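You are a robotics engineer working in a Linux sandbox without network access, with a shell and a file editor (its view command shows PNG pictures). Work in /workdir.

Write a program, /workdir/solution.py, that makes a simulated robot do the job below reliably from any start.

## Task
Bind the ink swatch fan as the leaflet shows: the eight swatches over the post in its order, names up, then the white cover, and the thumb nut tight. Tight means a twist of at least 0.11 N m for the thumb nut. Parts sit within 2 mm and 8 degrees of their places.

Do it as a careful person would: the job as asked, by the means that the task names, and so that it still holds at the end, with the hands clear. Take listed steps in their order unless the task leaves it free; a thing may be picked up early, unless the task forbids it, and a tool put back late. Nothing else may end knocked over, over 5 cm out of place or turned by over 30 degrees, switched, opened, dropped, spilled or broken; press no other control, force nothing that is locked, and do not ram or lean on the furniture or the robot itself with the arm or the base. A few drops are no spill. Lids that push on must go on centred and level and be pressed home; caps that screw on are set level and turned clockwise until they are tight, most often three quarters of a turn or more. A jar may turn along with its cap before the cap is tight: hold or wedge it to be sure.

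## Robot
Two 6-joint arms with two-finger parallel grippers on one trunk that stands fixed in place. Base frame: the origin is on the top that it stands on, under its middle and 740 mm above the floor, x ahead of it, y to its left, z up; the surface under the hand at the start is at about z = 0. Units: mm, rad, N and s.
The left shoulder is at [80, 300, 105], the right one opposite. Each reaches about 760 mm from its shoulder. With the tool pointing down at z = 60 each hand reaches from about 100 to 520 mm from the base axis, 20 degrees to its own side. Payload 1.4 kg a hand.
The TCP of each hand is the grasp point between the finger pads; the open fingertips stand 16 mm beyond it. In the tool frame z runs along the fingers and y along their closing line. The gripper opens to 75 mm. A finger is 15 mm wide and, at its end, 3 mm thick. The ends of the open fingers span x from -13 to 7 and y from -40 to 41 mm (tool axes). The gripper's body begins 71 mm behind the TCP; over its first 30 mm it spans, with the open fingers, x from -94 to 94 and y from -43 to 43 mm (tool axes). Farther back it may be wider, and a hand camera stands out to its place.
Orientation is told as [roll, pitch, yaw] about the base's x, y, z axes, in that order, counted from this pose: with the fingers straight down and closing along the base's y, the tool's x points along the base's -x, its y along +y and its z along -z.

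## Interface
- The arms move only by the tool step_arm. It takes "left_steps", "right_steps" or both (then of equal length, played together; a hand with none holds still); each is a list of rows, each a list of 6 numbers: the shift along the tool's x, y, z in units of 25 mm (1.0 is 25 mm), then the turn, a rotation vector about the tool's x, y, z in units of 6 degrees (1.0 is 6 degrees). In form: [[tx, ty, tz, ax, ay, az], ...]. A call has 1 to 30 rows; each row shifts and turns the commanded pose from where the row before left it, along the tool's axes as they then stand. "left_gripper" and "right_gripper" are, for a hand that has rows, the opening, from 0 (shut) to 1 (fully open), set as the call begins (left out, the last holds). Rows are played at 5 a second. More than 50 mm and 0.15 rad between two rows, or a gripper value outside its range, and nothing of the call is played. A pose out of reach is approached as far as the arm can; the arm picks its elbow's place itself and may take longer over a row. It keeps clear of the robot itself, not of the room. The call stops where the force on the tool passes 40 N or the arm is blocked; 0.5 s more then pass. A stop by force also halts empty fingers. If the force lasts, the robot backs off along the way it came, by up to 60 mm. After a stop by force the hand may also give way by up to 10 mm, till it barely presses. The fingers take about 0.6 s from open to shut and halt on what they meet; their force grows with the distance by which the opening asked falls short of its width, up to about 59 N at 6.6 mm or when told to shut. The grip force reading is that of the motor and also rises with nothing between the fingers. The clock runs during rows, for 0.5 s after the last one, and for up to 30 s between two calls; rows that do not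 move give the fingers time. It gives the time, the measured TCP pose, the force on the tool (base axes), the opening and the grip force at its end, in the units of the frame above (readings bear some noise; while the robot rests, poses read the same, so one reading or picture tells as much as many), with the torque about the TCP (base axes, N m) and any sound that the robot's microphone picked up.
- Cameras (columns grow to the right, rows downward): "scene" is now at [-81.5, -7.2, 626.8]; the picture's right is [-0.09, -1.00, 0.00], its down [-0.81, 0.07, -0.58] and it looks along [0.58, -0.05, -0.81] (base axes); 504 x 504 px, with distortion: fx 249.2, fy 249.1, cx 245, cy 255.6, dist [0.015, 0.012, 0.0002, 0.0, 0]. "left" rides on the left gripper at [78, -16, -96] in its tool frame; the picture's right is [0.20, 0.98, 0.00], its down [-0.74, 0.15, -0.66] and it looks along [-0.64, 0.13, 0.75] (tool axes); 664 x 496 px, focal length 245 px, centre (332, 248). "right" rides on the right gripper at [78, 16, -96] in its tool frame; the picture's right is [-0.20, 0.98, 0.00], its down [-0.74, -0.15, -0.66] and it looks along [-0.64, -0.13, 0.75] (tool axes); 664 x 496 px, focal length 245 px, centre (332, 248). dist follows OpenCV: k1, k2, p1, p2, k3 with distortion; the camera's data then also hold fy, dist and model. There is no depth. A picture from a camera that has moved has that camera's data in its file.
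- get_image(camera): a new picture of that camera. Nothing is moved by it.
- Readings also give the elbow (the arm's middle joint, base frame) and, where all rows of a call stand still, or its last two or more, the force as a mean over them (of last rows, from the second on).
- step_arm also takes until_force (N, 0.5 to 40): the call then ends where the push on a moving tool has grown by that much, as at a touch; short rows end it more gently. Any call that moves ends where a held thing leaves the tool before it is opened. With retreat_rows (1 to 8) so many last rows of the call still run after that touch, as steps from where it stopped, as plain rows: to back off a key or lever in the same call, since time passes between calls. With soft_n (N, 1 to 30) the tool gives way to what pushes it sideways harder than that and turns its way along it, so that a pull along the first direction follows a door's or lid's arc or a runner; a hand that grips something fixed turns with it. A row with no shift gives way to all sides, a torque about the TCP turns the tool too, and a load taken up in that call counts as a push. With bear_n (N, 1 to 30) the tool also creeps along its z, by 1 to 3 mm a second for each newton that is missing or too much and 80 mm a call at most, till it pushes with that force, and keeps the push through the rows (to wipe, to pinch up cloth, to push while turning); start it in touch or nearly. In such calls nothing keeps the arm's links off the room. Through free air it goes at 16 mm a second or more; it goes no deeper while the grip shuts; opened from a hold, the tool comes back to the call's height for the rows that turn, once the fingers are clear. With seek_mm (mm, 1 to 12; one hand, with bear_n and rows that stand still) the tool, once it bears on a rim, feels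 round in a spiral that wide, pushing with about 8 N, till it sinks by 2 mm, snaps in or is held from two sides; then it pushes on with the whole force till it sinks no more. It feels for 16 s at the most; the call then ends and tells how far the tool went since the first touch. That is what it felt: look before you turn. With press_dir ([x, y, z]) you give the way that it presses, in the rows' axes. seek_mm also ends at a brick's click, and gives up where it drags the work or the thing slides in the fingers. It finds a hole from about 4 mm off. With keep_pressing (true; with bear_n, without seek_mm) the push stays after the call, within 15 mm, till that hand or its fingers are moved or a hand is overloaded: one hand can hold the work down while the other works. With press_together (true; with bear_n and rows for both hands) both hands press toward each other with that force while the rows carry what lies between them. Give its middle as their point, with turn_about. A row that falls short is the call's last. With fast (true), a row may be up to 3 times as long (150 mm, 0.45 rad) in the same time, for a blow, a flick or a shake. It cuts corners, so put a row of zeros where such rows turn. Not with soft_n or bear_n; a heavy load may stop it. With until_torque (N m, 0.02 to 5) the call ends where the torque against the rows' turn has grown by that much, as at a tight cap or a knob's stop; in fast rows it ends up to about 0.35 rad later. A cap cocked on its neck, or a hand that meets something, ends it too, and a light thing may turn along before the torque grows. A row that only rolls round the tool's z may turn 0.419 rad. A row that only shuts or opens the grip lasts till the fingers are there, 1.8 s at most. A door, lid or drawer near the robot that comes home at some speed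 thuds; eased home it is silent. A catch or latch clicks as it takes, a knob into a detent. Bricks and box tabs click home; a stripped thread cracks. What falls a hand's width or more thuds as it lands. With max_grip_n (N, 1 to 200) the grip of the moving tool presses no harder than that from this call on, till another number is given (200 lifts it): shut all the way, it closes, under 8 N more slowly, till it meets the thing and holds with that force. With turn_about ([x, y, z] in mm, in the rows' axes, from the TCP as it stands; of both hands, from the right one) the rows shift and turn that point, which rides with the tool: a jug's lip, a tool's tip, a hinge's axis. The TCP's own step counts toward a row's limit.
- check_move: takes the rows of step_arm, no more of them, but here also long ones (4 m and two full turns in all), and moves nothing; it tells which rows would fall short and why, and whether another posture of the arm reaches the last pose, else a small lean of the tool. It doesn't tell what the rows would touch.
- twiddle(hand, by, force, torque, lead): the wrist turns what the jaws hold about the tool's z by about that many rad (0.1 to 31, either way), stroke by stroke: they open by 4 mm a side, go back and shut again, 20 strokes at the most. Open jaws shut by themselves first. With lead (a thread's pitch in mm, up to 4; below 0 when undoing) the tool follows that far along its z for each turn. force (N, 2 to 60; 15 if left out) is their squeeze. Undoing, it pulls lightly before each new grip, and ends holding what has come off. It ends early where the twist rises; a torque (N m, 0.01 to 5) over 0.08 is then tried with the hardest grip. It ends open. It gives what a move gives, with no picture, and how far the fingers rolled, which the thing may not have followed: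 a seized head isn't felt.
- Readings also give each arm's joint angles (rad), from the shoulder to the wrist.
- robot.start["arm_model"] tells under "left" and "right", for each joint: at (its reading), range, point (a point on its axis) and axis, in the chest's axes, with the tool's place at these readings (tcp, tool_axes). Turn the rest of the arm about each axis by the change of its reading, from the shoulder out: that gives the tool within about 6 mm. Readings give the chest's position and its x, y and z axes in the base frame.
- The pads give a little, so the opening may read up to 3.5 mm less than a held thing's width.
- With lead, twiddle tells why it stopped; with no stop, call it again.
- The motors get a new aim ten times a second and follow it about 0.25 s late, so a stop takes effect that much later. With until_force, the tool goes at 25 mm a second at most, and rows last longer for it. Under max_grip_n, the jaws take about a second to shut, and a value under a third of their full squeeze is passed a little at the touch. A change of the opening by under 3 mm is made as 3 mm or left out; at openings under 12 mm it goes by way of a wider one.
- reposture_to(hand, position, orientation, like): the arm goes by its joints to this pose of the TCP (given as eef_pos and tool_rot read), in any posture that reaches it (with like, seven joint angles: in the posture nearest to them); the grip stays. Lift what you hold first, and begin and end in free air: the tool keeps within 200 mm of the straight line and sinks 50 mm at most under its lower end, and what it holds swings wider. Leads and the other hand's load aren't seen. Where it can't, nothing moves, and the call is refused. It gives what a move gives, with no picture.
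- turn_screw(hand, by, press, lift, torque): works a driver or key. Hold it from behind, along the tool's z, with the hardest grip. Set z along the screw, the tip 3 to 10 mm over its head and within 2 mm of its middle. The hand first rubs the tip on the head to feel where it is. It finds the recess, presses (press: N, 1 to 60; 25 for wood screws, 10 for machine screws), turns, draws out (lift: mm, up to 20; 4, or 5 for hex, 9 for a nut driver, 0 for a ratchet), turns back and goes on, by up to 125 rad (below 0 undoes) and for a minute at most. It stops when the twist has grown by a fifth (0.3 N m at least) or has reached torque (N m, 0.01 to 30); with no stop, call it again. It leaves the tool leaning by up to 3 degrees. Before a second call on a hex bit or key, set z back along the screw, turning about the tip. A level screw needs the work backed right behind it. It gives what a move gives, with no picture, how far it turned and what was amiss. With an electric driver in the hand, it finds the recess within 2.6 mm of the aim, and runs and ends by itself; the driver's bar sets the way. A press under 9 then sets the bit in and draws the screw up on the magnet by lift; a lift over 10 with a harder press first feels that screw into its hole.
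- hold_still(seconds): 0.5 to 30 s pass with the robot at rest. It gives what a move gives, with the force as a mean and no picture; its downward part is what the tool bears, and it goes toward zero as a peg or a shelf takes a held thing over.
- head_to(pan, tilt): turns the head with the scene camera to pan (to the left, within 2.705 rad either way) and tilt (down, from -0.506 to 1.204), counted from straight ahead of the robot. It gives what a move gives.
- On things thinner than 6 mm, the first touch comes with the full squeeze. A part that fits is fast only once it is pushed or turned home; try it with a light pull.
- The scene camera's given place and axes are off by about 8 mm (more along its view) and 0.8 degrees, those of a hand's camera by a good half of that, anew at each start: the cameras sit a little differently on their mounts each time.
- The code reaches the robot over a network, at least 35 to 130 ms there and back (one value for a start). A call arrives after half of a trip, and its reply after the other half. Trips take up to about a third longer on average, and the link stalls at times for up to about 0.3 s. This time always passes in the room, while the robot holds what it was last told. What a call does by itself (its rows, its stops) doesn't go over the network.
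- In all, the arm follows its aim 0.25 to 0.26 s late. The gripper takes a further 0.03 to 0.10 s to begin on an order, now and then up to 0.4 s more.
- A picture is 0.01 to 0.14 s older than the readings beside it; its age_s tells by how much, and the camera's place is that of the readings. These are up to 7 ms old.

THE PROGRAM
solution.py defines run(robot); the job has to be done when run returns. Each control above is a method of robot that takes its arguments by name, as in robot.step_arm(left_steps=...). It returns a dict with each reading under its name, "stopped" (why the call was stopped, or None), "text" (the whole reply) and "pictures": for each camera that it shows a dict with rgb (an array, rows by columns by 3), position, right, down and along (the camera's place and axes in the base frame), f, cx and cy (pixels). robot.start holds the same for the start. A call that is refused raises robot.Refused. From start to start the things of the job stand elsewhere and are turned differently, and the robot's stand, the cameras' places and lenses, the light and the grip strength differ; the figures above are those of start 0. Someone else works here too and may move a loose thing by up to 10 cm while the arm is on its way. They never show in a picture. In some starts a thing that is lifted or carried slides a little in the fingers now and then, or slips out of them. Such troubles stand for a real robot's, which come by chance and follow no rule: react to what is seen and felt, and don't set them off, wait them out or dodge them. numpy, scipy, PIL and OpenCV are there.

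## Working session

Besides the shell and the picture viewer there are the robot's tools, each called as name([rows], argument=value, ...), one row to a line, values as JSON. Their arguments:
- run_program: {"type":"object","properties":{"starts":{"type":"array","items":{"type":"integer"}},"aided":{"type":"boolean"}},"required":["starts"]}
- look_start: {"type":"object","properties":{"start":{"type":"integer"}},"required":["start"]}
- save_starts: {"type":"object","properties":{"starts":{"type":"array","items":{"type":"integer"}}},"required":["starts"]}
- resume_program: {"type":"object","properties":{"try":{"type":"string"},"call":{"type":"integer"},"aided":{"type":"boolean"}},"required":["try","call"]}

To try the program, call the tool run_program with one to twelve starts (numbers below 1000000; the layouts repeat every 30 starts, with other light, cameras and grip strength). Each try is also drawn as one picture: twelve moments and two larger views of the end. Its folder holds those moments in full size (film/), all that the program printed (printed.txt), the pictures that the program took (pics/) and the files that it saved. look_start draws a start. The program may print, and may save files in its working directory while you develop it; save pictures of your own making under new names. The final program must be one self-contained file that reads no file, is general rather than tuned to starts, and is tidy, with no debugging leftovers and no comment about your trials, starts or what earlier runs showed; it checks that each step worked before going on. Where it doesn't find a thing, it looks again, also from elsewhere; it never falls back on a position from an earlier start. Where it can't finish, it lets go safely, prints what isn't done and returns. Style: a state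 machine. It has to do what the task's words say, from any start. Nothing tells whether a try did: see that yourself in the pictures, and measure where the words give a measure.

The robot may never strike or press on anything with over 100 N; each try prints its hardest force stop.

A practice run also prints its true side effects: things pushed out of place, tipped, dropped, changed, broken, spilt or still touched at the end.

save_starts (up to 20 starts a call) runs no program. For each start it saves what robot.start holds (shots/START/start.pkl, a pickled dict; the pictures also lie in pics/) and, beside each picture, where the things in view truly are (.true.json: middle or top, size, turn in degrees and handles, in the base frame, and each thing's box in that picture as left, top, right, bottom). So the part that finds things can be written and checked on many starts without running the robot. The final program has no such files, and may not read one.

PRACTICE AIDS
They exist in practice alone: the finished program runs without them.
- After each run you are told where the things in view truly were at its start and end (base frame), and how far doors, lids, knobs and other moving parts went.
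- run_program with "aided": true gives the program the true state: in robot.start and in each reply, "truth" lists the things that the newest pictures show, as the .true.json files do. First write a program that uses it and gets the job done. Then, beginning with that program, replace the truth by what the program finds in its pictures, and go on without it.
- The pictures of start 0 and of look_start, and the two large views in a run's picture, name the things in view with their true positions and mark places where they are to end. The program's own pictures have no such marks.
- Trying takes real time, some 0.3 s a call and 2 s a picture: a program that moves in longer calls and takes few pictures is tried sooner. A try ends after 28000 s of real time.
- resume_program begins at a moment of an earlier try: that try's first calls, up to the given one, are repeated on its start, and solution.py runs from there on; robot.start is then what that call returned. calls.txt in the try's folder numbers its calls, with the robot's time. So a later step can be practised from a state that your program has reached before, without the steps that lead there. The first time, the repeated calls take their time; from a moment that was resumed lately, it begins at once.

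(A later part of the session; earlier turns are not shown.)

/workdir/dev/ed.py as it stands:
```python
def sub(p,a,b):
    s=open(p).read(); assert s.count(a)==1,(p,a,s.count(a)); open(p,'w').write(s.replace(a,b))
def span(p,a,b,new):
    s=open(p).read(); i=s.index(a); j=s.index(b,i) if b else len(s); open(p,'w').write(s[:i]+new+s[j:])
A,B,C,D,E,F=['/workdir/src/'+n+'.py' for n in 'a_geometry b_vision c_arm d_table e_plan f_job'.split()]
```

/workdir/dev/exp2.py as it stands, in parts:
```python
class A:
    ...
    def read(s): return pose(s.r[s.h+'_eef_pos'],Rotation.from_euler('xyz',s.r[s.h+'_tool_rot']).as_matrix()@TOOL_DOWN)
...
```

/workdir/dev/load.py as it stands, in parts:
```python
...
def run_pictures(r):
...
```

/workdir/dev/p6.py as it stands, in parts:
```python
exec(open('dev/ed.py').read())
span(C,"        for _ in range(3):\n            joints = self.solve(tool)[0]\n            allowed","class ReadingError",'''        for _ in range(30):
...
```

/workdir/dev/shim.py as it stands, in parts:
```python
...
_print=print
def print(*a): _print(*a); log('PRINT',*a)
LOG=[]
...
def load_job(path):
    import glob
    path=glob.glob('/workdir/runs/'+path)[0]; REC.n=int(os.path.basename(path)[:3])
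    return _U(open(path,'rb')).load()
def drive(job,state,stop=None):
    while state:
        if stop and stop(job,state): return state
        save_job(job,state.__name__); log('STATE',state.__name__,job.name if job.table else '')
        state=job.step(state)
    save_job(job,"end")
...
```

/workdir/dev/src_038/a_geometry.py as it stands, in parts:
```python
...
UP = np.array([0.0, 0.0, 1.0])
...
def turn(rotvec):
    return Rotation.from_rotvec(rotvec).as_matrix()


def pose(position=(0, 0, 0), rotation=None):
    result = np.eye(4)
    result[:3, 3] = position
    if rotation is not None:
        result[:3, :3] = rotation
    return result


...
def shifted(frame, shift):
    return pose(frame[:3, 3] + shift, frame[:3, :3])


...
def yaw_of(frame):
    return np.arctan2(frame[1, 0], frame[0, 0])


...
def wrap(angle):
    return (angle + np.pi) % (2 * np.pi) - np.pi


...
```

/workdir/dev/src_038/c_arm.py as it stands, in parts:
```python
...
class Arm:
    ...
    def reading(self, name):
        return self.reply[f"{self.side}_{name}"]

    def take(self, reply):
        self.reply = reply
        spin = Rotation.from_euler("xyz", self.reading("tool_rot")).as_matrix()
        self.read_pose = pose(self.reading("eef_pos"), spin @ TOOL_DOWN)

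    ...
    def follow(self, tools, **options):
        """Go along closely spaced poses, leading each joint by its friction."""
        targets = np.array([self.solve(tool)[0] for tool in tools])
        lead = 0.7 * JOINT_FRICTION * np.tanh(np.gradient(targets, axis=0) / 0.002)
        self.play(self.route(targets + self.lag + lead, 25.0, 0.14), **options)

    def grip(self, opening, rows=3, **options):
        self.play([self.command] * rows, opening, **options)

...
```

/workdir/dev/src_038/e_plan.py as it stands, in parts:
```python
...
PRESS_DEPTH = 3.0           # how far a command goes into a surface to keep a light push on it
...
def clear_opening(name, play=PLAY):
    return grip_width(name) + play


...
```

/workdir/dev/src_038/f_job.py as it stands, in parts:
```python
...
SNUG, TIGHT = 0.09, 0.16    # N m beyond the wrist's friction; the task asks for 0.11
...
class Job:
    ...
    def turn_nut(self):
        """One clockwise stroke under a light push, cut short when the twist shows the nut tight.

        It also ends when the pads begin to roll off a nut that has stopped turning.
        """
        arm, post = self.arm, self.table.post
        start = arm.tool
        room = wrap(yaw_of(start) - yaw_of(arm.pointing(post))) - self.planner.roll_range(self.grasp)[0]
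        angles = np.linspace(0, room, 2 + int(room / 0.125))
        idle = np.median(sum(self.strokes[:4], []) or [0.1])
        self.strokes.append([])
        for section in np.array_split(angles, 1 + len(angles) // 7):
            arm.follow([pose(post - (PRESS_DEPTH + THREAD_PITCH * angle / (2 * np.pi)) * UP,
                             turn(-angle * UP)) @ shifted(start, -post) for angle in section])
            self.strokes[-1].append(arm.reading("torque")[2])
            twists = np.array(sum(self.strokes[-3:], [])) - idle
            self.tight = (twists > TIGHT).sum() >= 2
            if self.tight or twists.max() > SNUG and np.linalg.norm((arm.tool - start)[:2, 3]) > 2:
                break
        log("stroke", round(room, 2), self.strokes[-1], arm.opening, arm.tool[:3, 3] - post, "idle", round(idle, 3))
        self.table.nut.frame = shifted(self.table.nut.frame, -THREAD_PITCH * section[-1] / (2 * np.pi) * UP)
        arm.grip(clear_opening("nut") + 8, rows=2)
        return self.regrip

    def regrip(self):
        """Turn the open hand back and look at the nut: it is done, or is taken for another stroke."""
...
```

```bash
cd /workdir; ls runs/038_start126/s | sed -n '/^4[01]/p'; cat dev/shim.py; cat dev/e_res.py; cat dev/build.sh; cat dev/load.py; grep -n -i "until_torque\|twiddle" -r dev/*.py dev/src_*/f_job.py 2>/dev/null | cut -c1-170 | head -20
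```

```text
401_turn_nut.pkl
404_regrip.pkl
408_turn_nut.pkl
410_regrip.pkl
414_turn_nut.pkl
416_regrip.pkl


# ---- development only
import pickle, time, os, traceback
np.set_printoptions(suppress=True, linewidth=220, precision=2)
def tw(t): return np.r_[t[:3], np.degrees(t[3:])].round(1)
class Rec:
    def __init__(s, robot): s.r=robot; s.start=robot.start; s.Refused=robot.Refused; s.calls=[]; s.n=0; s.t=0
    def __getattr__(s, name):
        def f(**kw):
            r=getattr(s.r,name)(**kw); s.n+=1; s.t=r.get('time_s',s.t)
            s.calls.append((name,kw,{**r,'pictures':{c:{k:v for k,v in p.items() if k!='rgb'} for c,p in r.get('pictures',{}).items()}}))
            if r.get('stopped'): log('STOPPED',name,r['stopped'])
            if name not in('step_arm','get_image') or any(k in kw for k in('bear_n','until_force','until_torque')): log('TEXT',name,[l for l in r['text'].split('\n') if not l.startswith(('left_','right_','chest','head','time'))])
            for k in r:
                if 'sound' in k and r[k]: log('SOUND',r[k])
            return r
        return f
REC=None; FIX=[]
_print=print
def print(*a): _print(*a); log('PRINT',*a)
LOG=[]
def log(*a): LOG.append(' '.join(str(x) for x in (f'[{REC.n} {REC.t:.0f}s]',*a))); open('log.txt','a').write(LOG[-1]+'\n')
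_observe=Table.observe
def observe(self,arm,*a,**k):
    v=_observe(self,arm,*a,**k); d=v.debug
    FIX.append((arm.side,d['joints'],d['twist'],d['remaining'],d['total'],REC.n))
    log('   see',arm.side[0],tw(d['innovation']),f"n{d['tries']}",d['total'],' '.join(f'{n[:3]}{m.hits}/{m.count}' for n,m in d['matches'].items()),getattr(v,'load_match',''),d['holes'] or '')
    im=v.rgb*(0.6+0.4*v.clear[...,None]); im=cv2.resize(im[:340],None,fx=2,fy=2,interpolation=cv2.INTER_CUBIC).clip(0,255).astype(np.uint8).copy()
    for t in d['things']+([arm.held.at(v.carrier@arm.held.frame)] if arm.held else []):
        for p in v.project(carry(t.frame,t.shape.points)):
            if np.abs(p).max()<2000: cv2.circle(im,tuple(((p+.5)*2-.5).round().astype(int)),1,(0,255,255),-1)
    os.makedirs('o',exist_ok=True); cv2.imwrite(f'o/{REC.n:03d}.jpg',im[...,::-1],[cv2.IMWRITE_JPEG_QUALITY,88])
    return v
Table.observe=observe
class _P(pickle.Pickler):
    def persistent_id(s,o):
        if o is REC: return 'REC'
        if isinstance(o,(type,np.ndarray)):
            for k,v in globals().items():
                if v is o and (isinstance(o,np.ndarray) or o.__module__==Job.__module__): return k
        for k,v in SHAPES.items():
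            if v is o: return 'S:'+k
class _U(pickle.Unpickler):
    def persistent_load(s,k): return SHAPES[k[2:]] if k.startswith('S:') else globals()[k]
def save_job(job,state):
    os.makedirs('s',exist_ok=True)
    for a in job.arms: a.reply={k:v for k,v in a.reply.items() if k!='pictures'}
    with open(f's/{REC.n:03d}_{state}.pkl','wb') as f: _P(f).dump(job)
def load_job(path):
    import glob
    path=glob.glob('/workdir/runs/'+path)[0]; REC.n=int(os.path.basename(path)[:3])
    return _U(open(path,'rb')).load()
def drive(job,state,stop=None):
    while state:
        if stop and stop(job,state): return state
        save_job(job,state.__name__); log('STATE',state.__name__,job.name if job.table else '')
        state=job.step(state)
    save_job(job,"end")
def _run(robot):
    job=Job(robot); drive(job,job.survey)
def run(robot):
    global REC
    REC=Rec(robot); t0=time.time()
    try: (experiment if 'experiment' in globals() else _run)(REC)
    except Exception as e: log(traceback.format_exc()); _print('CRASH',repr(e))
    _print('real',round(time.time()-t0),'cpu',round(time.process_time()))
    pickle.dump((robot.start,REC.calls,FIX),open('log.pkl','wb'))
def experiment(robot):
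    t=robot.start['time_s']
    path=min({102:'030_start96/s/054_recover.pkl',352:'030_start101/s/182_recover.pkl',468:'030_start101/s/223_recover.pkl'}.items(),key=lambda kv:abs(kv[0]-t))[1]
    job=load_job(path); log('resume',path,robot.start[job.arm.side+'_width'])
    job.table.loose[job.name]=job.arm.loads[0]; job.arm.held=None
    drive(job,job.topple,lambda j,s:s==j.pick)
    print(job.part.position,job.part.face_down)
#!/bin/bash
cd /workdir; cat src/*.py dev/shim.py "$@" > solution.py; python3 -m py_compile solution.py && wc -l solution.py
import pickle,json,sys,time,glob
exec(''.join(open(f).read() for f in sorted(glob.glob('/workdir/src/*.py'))))
def log(*a): pass
np.set_printoptions(suppress=True,linewidth=220,precision=2)
def short(n): return n.replace(' swatch','').replace('fan front ','').replace('thumb ','').replace('fan back cover','back')
def truth(s): return {short(t['name']):t for t in json.load(open(f'/workdir/shots/{s}/pics/000_scene.true.json'))['things']}
def start(s): return pickle.load(open(f'/workdir/shots/{s}/start.pkl','rb'))
def tw(t): return np.r_[t[:3],np.degrees(t[3:])]
def overlay(view,things,sc=2,rows=340):
    im=view.rgb*(0.6+0.4*view.clear[...,None]); im=cv2.resize(im[:rows],None,fx=sc,fy=sc,interpolation=cv2.INTER_CUBIC).clip(0,255).astype(np.uint8).copy()
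    for t in things:
        for p in view.project(carry(t.frame,t.shape.points)):
            if np.abs(p).max()<2000: cv2.circle(im,tuple(((p+.5)*sc-.5).round().astype(int)),1,(0,255,255),-1)
    return im[...,::-1]
def line(v):
    d=v.debug; return f"innov {tw(d['innovation']).round(1)} n{d['tries']} {d['total']} "+' '.join(f'{n[:3]}{m.hits}/{m.count}' for n,m in d['matches'].items())+' '+' '.join(f"H{n[:3]}{h}" for n,h in d['holes'].items())
import os
class _U(pickle.Unpickler):
    def persistent_load(s,k): return None if k=='REC' else SHAPES[k[2:]] if k.startswith('S:') else globals()[k]
def rundir(r): return sorted(glob.glob(f'/workdir/runs/{r}*'))[0]
def states(r,pat='*'): return sorted(glob.glob(rundir(r)+f'/s/*_{pat}.pkl'))
def load_state(p): return _U(open(p,'rb')).load()
_cache={}
def run_pictures(r):
    if r not in _cache:
        s,calls,fix=pickle.load(open(rundir(r)+'/log.pkl','rb'))
        calls=[('pad',{},{})]*int(open(rundir(r)+'/log.txt').readline()[1:].split()[0])+calls
        files=[f for f in sorted(glob.glob(rundir(r)+'/pics/*.png'),key=lambda f:int(os.path.basename(f).split('_')[0])) if not os.path.basename(f).startswith('000')]
        idx=[i+1 for i,c in enumerate(calls) if c[0]=='get_image']
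        files=files[len(files)-len(idx):]
        _cache[r]=calls,dict(zip(idx,files))
    return _cache[r]
class Replay:
    def __init__(s,r,n): s.r,s.n=r,n
    def get_image(s,camera):
        calls,files=run_pictures(s.r); p=dict(calls[s.n-1][2]['pictures'][camera]); p['rgb']=cv2.imread(files[s.n])[...,::-1].copy()
        return {'pictures':{camera:p}}
Table.last_places=property(lambda s:s.__dict__.setdefault('_lp',{}),lambda s,v:s.__dict__.__setitem__('_lp',v)); Job.in_the_way=None; Grasp.level=False; Thing.face_down=False; Arm.shortfalls=(); Arm.adrift=False; Job.interruptions=0
def drops():
    for f in sorted(glob.glob('/workdir/dev/cases/drops_*.pkl')): yield from pickle.load(open(f,'rb'))
dev/shim.py:14:            if name not in('step_arm','get_image') or any(k in kw for k in('bear_n','until_force','until_torque')): log('TEXT',name,[l for l in r['text'].s
```

```bash
cd /workdir; cat > dev/x45.py <<'E'
exec(open('dev/load.py').read())
r,a,b=sys.argv[1],int(sys.argv[2]),int(sys.argv[3])
calls,_=run_pictures(r)
for n in range(a,b+1):
    name,kw,rep=calls[n-1]
    if name=='step_arm':
        s='left' if 'left_steps' in kw else 'right'
        print(n,len(kw[s+'_steps']),rep[s+'_eef_pos'],rep[s+'_tool_rot'],rep[s+'_ft_force'],rep[s+'_torque'],rep[s+'_width'],rep[s+'_grasp_force'],rep['stopped'])
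E
python3 dev/x45.py 038_start126 398 430; echo; python3 dev/x45.py 038_start122 408 425
```

```text
398 30 [370.9, 51.9, 64.3] [-0.009, -0.019, 1.192] [4.1, -2.7, 0.0] [0.03, -0.01, -0.04] 45.0 0.1 None
399 7 [370.7, 53.3, 59.6] [-0.01, -0.021, 1.197] [0.4, 0.1, 0.0] [-0.02, 0.07, -0.04] 45.0 0.1 None
401 4 [371.0, 53.0, 58.5] [-0.011, -0.023, 1.197] [1.3, 0.6, 1.2] [-0.04, 0.07, -0.05] 22.9 30.8 None
402 6 [371.5, 52.5, 58.6] [-0.001, -0.03, 0.588] [-6.3, 3.9, -3.3] [0.06, -0.02, 0.21] 22.9 30.0 None
403 6 [374.1, 50.1, 59.4] [0.012, -0.047, -0.159] [-1.2, 1.0, -0.6] [0.06, 0.04, 0.18] 22.4 27.8 None
404 2 [372.2, 51.8, 59.5] [0.016, -0.038, -0.167] [-1.0, 1.3, -0.4] [-0.03, -0.05, 0.06] 44.5 0.1 None
405 13 [371.8, 50.6, 64.1] [-0.011, -0.018, 1.192] [5.5, -3.1, 0.6] [0.06, 0.04, -0.04] 44.5 0.1 None
406 7 [371.3, 52.2, 60.4] [-0.015, -0.014, 1.195] [-1.1, 1.8, 0.5] [-0.02, 0.02, -0.05] 44.5 0.0 None
408 4 [371.2, 51.8, 57.8] [-0.012, -0.023, 1.199] [1.2, 1.3, 0.4] [-0.05, 0.02, -0.07] 22.6 31.2 None
409 6 [373.8, 53.3, 58.4] [-0.002, -0.038, 0.595] [-3.0, 1.5, -1.1] [0.03, 0.01, 0.15] 22.4 28.9 None
410 2 [374.5, 53.9, 58.2] [-0.003, -0.04, 0.599] [0.8, -0.5, 1.4] [0.0, 0.02, 0.04] 45.2 0.0 None
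411 7 [370.7, 51.9, 63.2] [-0.011, -0.023, 1.192] [4.2, -2.5, 0.0] [0.02, 0.04, -0.05] 45.2 0.0 None
412 7 [371.0, 52.0, 61.2] [-0.017, -0.017, 1.192] [-1.9, 2.7, 0.9] [0.01, 0.09, -0.02] 45.2 0.1 None
414 4 [370.9, 52.0, 58.9] [-0.012, -0.023, 1.197] [-2.2, 2.1, -0.2] [-0.07, -0.01, -0.03] 22.6 30.4 None
415 6 [374.8, 53.8, 59.4] [0.0, -0.045, 0.599] [0.0, 2.5, -1.0] [-0.06, 0.01, 0.24] 22.4 29.2 None
416 2 [371.6, 52.1, 59.8] [0.001, -0.037, 0.574] [-3.4, 1.7, -0.3] [0.03, -0.05, 0.03] 45.2 0.1 None
417 7 [370.7, 51.9, 62.5] [-0.009, -0.021, 1.194] [3.8, -2.2, 0.9] [0.07, 0.01, -0.06] 45.2 0.1 None
418 7 [370.8, 51.9, 59.9] [-0.017, -0.023, 1.201] [-0.6, 1.4, 0.6] [-0.03, 0.05, -0.08] 45.2 0.0 None
420 4 [371.3, 51.8, 59.0] [-0.019, -0.021, 1.201] [-0.4, 0.5, 1.6] [0.02, 0.05, -0.01] 22.6 30.6 None
421 6 [374.6, 53.9, 59.3] [-0.009, -0.039, 0.593] [-5.0, 4.5, -2.1] [0.01, -0.05, 0.18] 22.4 29.1 None
422 2 [375.3, 54.1, 59.3] [-0.011, -0.042, 0.599] [0.2, 0.5, 1.0] [-0.03, -0.01, 0.01] 45.2 0.0 None
423 7 [371.8, 52.2, 61.8] [-0.009, -0.019, 1.194] [2.3, -1.6, 0.5] [0.0, -0.01, -0.02] 45.2 0.0 None
424 7 [371.2, 51.5, 59.2] [-0.016, -0.017, 1.197] [-1.1, 0.8, 1.7] [-0.04, 0.01, -0.05] 45.2 0.1 None
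426 4 [371.4, 51.6, 58.9] [-0.016, -0.021, 1.197] [0.9, 1.4, 1.7] [0.0, 0.09, -0.02] 22.6 30.3 None
427 6 [374.6, 53.7, 59.1] [-0.006, -0.042, 0.595] [-4.9, 4.1, -1.2] [0.01, -0.08, 0.19] 22.4 28.8 None
428 2 [375.5, 54.3, 59.4] [-0.007, -0.045, 0.599] [1.6, -0.4, 0.8] [-0.01, -0.01, 0.03] 45.2 0.1 None
429 7 [370.7, 52.1, 61.5] [-0.008, -0.021, 1.194] [3.6, -2.3, -0.1] [0.05, 0.05, -0.06] 45.2 0.0 None
430 7 [370.7, 52.5, 59.4] [-0.014, -0.019, 1.192] [-0.1, 1.2, 0.6] [-0.03, 0.03, -0.04] 45.2 0.0 None

408 6 [322.9, 52.4, 61.3] [-0.014, -0.002, -1.175] [0.1, -0.5, -0.8] [-0.01, 0.03, 0.07] 22.9 31.6 None
409 6 [322.6, 49.4, 60.8] [-0.007, -0.01, -1.916] [3.3, -3.5, 1.1] [-0.06, -0.02, 0.03] 22.9 32.3 None
410 6 [321.4, 48.6, 60.7] [0.01, -0.014, -2.653] [2.4, -3.4, 0.9] [0.07, 0.03, 0.15] 22.9 31.8 None
411 2 [321.1, 49.1, 60.5] [0.014, -0.012, -2.662] [1.0, -3.5, 1.6] [-0.02, 0.0, 0.05] 44.9 0.0 None
412 30 [316.5, 51.6, 66.2] [-0.004, 0.019, 0.937] [0.8, 0.1, 0.3] [-0.01, 0.01, -0.04] 44.9 0.2 None
413 7 [315.9, 52.4, 62.5] [-0.002, 0.019, 0.937] [0.3, 0.0, 2.2] [-0.03, 0.02, -0.02] 44.9 0.1 None
415 4 [316.3, 52.8, 60.9] [-0.002, 0.018, 0.937] [0.4, 0.9, 0.8] [0.0, 0.0, -0.02] 22.7 32.3 None
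416 6 [318.8, 54.8, 61.4] [-0.009, 0.019, 0.337] [-3.9, 3.5, -1.5] [0.09, -0.01, 0.2] 22.5 29.4 None
417 6 [321.9, 53.9, 61.4] [-0.014, 0.004, -0.396] [-3.4, 4.1, -1.5] [0.0, -0.02, 0.29] 22.9 32.9 None
418 2 [322.1, 53.0, 61.1] [-0.015, 0.0, -0.426] [1.7, -0.4, 0.0] [0.02, 0.0, 0.04] 44.9 0.1 None
419 13 [316.4, 51.7, 65.7] [-0.004, 0.019, 0.932] [2.2, -1.6, -1.5] [-0.06, -0.06, -0.08] 44.9 0.1 None
420 7 [315.5, 52.7, 61.4] [-0.005, 0.019, 0.934] [2.1, -0.7, 1.8] [0.0, 0.05, -0.04] 44.9 0.0 None
422 4 [315.3, 52.5, 59.2] [0.002, 0.016, 0.942] [-1.2, 1.1, 0.2] [-0.05, 0.0, 0.0] 22.7 32.0 None
423 6 [320.5, 55.5, 59.4] [-0.003, 0.002, 0.353] [-3.0, 2.9, 0.6] [-0.02, 0.0, 0.3] 22.3 30.6 None
424 2 [319.5, 54.8, 59.5] [-0.009, 0.012, 0.323] [-2.8, 2.5, -1.3] [0.02, -0.03, 0.06] 45.1 0.1 None
425 7 [316.7, 51.4, 66.8] [-0.007, 0.021, 0.936] [4.1, -3.4, 0.5] [0.03, -0.02, -0.02] 45.1 0.0 None
```

```bash
cd /workdir; cat > dev/e_tight.py <<'E'
def experiment(robot):
    job=load_job('038_start126/s/420_turn_nut.pkl'); arm=job.arm; post=job.table.post
    arm.take(robot.start)
    def stroke(parts,**o):
        start=arm.tool; a0=0; out=[]
        for a1 in parts:
            angles=np.linspace(a0,a1,2+int((a1-a0)/0.125)); a0=a1
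            try: arm.follow([pose(post-(PRESS_DEPTH+angle/6.28)*UP,turn(-angle*UP))@shifted(start,-post) for angle in angles],**o)
            except Interrupted as e: out.append(str(e)); 
            out.append((round(float(wrap(yaw_of(start)-yaw_of(arm.tool))),2),arm.reading('torque')[2],arm.opening,round(float(np.linalg.norm((arm.tool-start)[:2,3])),1)))
            if isinstance(out[-2 if len(out)>1 else 0],str): break
        print(o,arm.reading('grasp_force'),out)
        arm.grip(clear_opening('nut')+8,rows=2); job.tight=False; job.strokes=job.strokes[:4]; job.regrip()
    stroke(np.arange(1,13)*0.07)
    stroke([0.7],until_torque=0.15)
    stroke([0.7],until_torque=0.2)
    stroke([0.7],until_torque=0.3)
    arm.grip(0,rows=3,max_grip_n=200); stroke(np.arange(1,10)*0.07)
    arm.grip(0,rows=3,max_grip_n=200); stroke([0.7],until_torque=0.2)
    arm.grip(0,rows=3,max_grip_n=200); stroke([0.6])
E
dev/build.sh dev/e_tight.py
```

```text
2263 solution.py
```

resume_program(try="038_start126", call=420)

```text
start 126: the program ran to its end; ended at 898 s after 64 calls; force stops 0; side effects: sf nut is still touched; picture: runs/039_start126/film.png
truly, at the start (base frame, mm): red swatch middle [302.0, 135.0, 20.0], turned 0.0 degrees; orange swatch middle [438.0, 135.0, 20.0], turned -180.0 degrees; yellow swatch middle [438.0, -185.0, 20.0], turned 0.0 degrees; green swatch middle [302.0, 275.0, 20.0], turned 0.0 degrees; blue swatch middle [302.0, -115.0, 20.0], turned -180.0 degrees; purple swatch middle [438.0, 275.0, 20.0], turned -180.0 degrees; brown swatch middle [438.0, -115.0, 20.0], turned 0.0 degrees; grey swatch middle [302.0, 205.0, 20.0], turned -180.0 degrees; fan front cover middle [438.0, 205.0, 21.0], turned 0.0 degrees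; thumb nut middle [301.0, -27.0, 17.0], turned 52.0 degrees; fan back cover middle [370.0, 10.0, 32.0], turned -90.0 degrees; beige project board middle [370.0, 10.0, 23.0], turned -90.0 degrees; leaflet middle [633.0, 37.0, 133.0], turned -90.0 degrees; green t-shirt middle [571.0, 698.0, 34.0], its own corners (two of the hem, then the upper outer ends) [[539.0, 687.0, 13.0], [565.0, 680.0, 5.0], [629.0, 612.0, 5.0], [544.0, 798.0, 6.0]], the middle of its top edge [615.0, 715.0, 6.0], 21% lying open
truly, at the end (base frame, mm): red swatch middle [370.0, 10.0, 21.0], turned -90.0 degrees; purple swatch middle [369.0, 10.0, 31.0], turned -90.0 degrees; fan front cover middle [369.0, 10.0, 37.0], turned -90.0 degrees; thumb nut middle [370.0, 55.0, 45.0], turned -96.0 degrees; beige project board middle [370.0, 10.0, 23.0], turned -90.0 degrees; leaflet middle [633.0, 37.0, 133.0], turned -90.0 degrees
{} 31.0 [(0.06, 0.18, 22.6, 1.9), (0.13, 0.14, 22.4, 1.2), (0.18, 0.29, 22.6, 1.8), (0.24, 0.4, 22.6, 1.5), (0.32, 0.34, 22.9, 2.0), (0.39, 0.31, 22.9, 2.6), (0.46, 0.24, 22.9, 2.4), (0.54, 0.23, 22.6, 1.3), (0.62, 0.19, 22.6, 1.3), (0.68, 0.18, 22.4, 1.7), (0.74, 0.39, 22.4, 1.9), (0.8, 0.34, 22.6, 1.4)]
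{'until_torque': 0.15} 29.0 [(0.68, 0.17, 22.6, 1.3)]
{'until_torque': 0.2} 27.7 [(0.68, 0.22, 22.4, 4.7)]
{'until_torque': 0.3} 28.5 [(0.68, 0.14, 22.4, 4.6)]
{} 49.2 [(0.03, 0.52, 22.6, 1.2), (0.1, 0.45, 22.6, 1.3), (0.18, 0.33, 22.4, 1.6), (0.25, 0.25, 22.1, 1.7), (0.31, 0.41, 22.1, 2.2), (0.37, 0.52, 22.1, 2.2), (0.44, 0.5, 22.4, 2.1), (0.5, 0.65, 22.4, 2.2), (0.57, 0.59, 22.4, 2.6)]
{'until_torque': 0.2} 50.4 ['stopped in row 3 (left hand): the torque grew by the amount asked; the commanded pose is now the measured one', (0.03, -0.11, 22.1, 1.4)]
{} 51.2 [(0.54, 0.46, 22.4, 1.8)]
real 378 cpu 4
```

```bash
cd /workdir; python3 - <<'E'
exec(open('dev/ed.py').read())
sub(F,'''        self.strokes.append([])
        for section in np.array_split(angles, 1 + len(angles) // 7):
''','''        snug = max(sum(self.strokes[-1:], [0])) > idle + SNUG
        self.strokes.append([])
        # The twist ripples as the pads slip over the nut's ridges, so a snug nut is felt in shorter sections.
        for section in np.array_split(angles, len(angles) // 2 if snug else 1 + len(angles) // 7):
''')
sub(F,'''            if self.tight or twists.max() > SNUG and np.linalg.norm((arm.tool - start)[:2, 3]) > 2:
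''','''            rolling_off = section[-1] > 0.5 and np.linalg.norm((arm.tool - start)[:2, 3]) > 2
            if self.tight or rolling_off and twists.max() > SNUG:
''')
E
cat > dev/e_res.py <<'E'
def experiment(robot):
    job=load_job('038_start126/s/420_turn_nut.pkl'); job.arm.take(robot.start)
    drive(job,job.turn_nut)
    for l in LOG:
        if 'stroke' in l or 'nut True' in l: _print(l)
E
dev/build.sh dev/e_res.py
```

```text
2251 solution.py
```

resume_program(try="038_start126", call=420)

```text
start 126: the program ran to its end; ended at 818 s after 6 calls; force stops 0; side effects: none; picture: runs/040_start126/film.png
truly, at the start (base frame, mm): red swatch middle [302.0, 135.0, 20.0], turned 0.0 degrees; orange swatch middle [438.0, 135.0, 20.0], turned -180.0 degrees; yellow swatch middle [438.0, -185.0, 20.0], turned 0.0 degrees; green swatch middle [302.0, 275.0, 20.0], turned 0.0 degrees; blue swatch middle [302.0, -115.0, 20.0], turned -180.0 degrees; purple swatch middle [438.0, 275.0, 20.0], turned -180.0 degrees; brown swatch middle [438.0, -115.0, 20.0], turned 0.0 degrees; grey swatch middle [302.0, 205.0, 20.0], turned -180.0 degrees; fan front cover middle [438.0, 205.0, 21.0], turned 0.0 degrees; thumb nut middle [301.0, -27.0, 17.0], turned 52.0 degrees; fan back cover middle [370.0, 10.0, 32.0], turned -90.0 degrees; beige project board middle [370.0, 10.0, 23.0], turned -90.0 degrees; leaflet middle [633.0, 37.0, 133.0], turned -90.0 degrees; green t-shirt middle [571.0, 698.0, 34.0], its own corners (two of the hem, then the upper outer ends) [[539.0, 687.0, 13.0], [565.0, 680.0, 5.0], [629.0, 612.0, 5.0], [544.0, 798.0, 6.0]], the middle of its top edge [615.0, 715.0, 6.0], 21% lying open
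truly, at the end (base frame, mm): red swatch middle [370.0, 10.0, 21.0], turned -90.0 degrees; fan front cover middle [369.0, 10.0, 37.0], turned -90.0 degrees; thumb nut middle [370.0, 55.0, 45.0], turned -44.0 degrees; folded red t-shirt middle [145.0, 705.0, 31.0], turned -89.0 degrees; folded red t-shirt middle [155.0, 709.0, 10.0], turned -91.0 degrees; green t-shirt middle [571.0, 698.0, 34.0], its own corners (two of the hem, then the upper outer ends) [[539.0, 687.0, 13.0], [565.0, 680.0, 5.0], [629.0, 612.0, 5.0], [544.0, 798.0, 6.0]], the middle of its top edge [615.0, 715.0, 6.0], 21% lying open; shirt basket middle [570.0, 700.0, 43.0], turned -90.0 degrees
The fan is bound and its nut is tight.
[421 808s] stroke 3.6 [0.24] 22.4 [ 1.97  1.83 13.15] idle 0.07
[425 813s] nut True -0.5 [ 0.24  0.96 -0.27]
real 22 cpu 1
```

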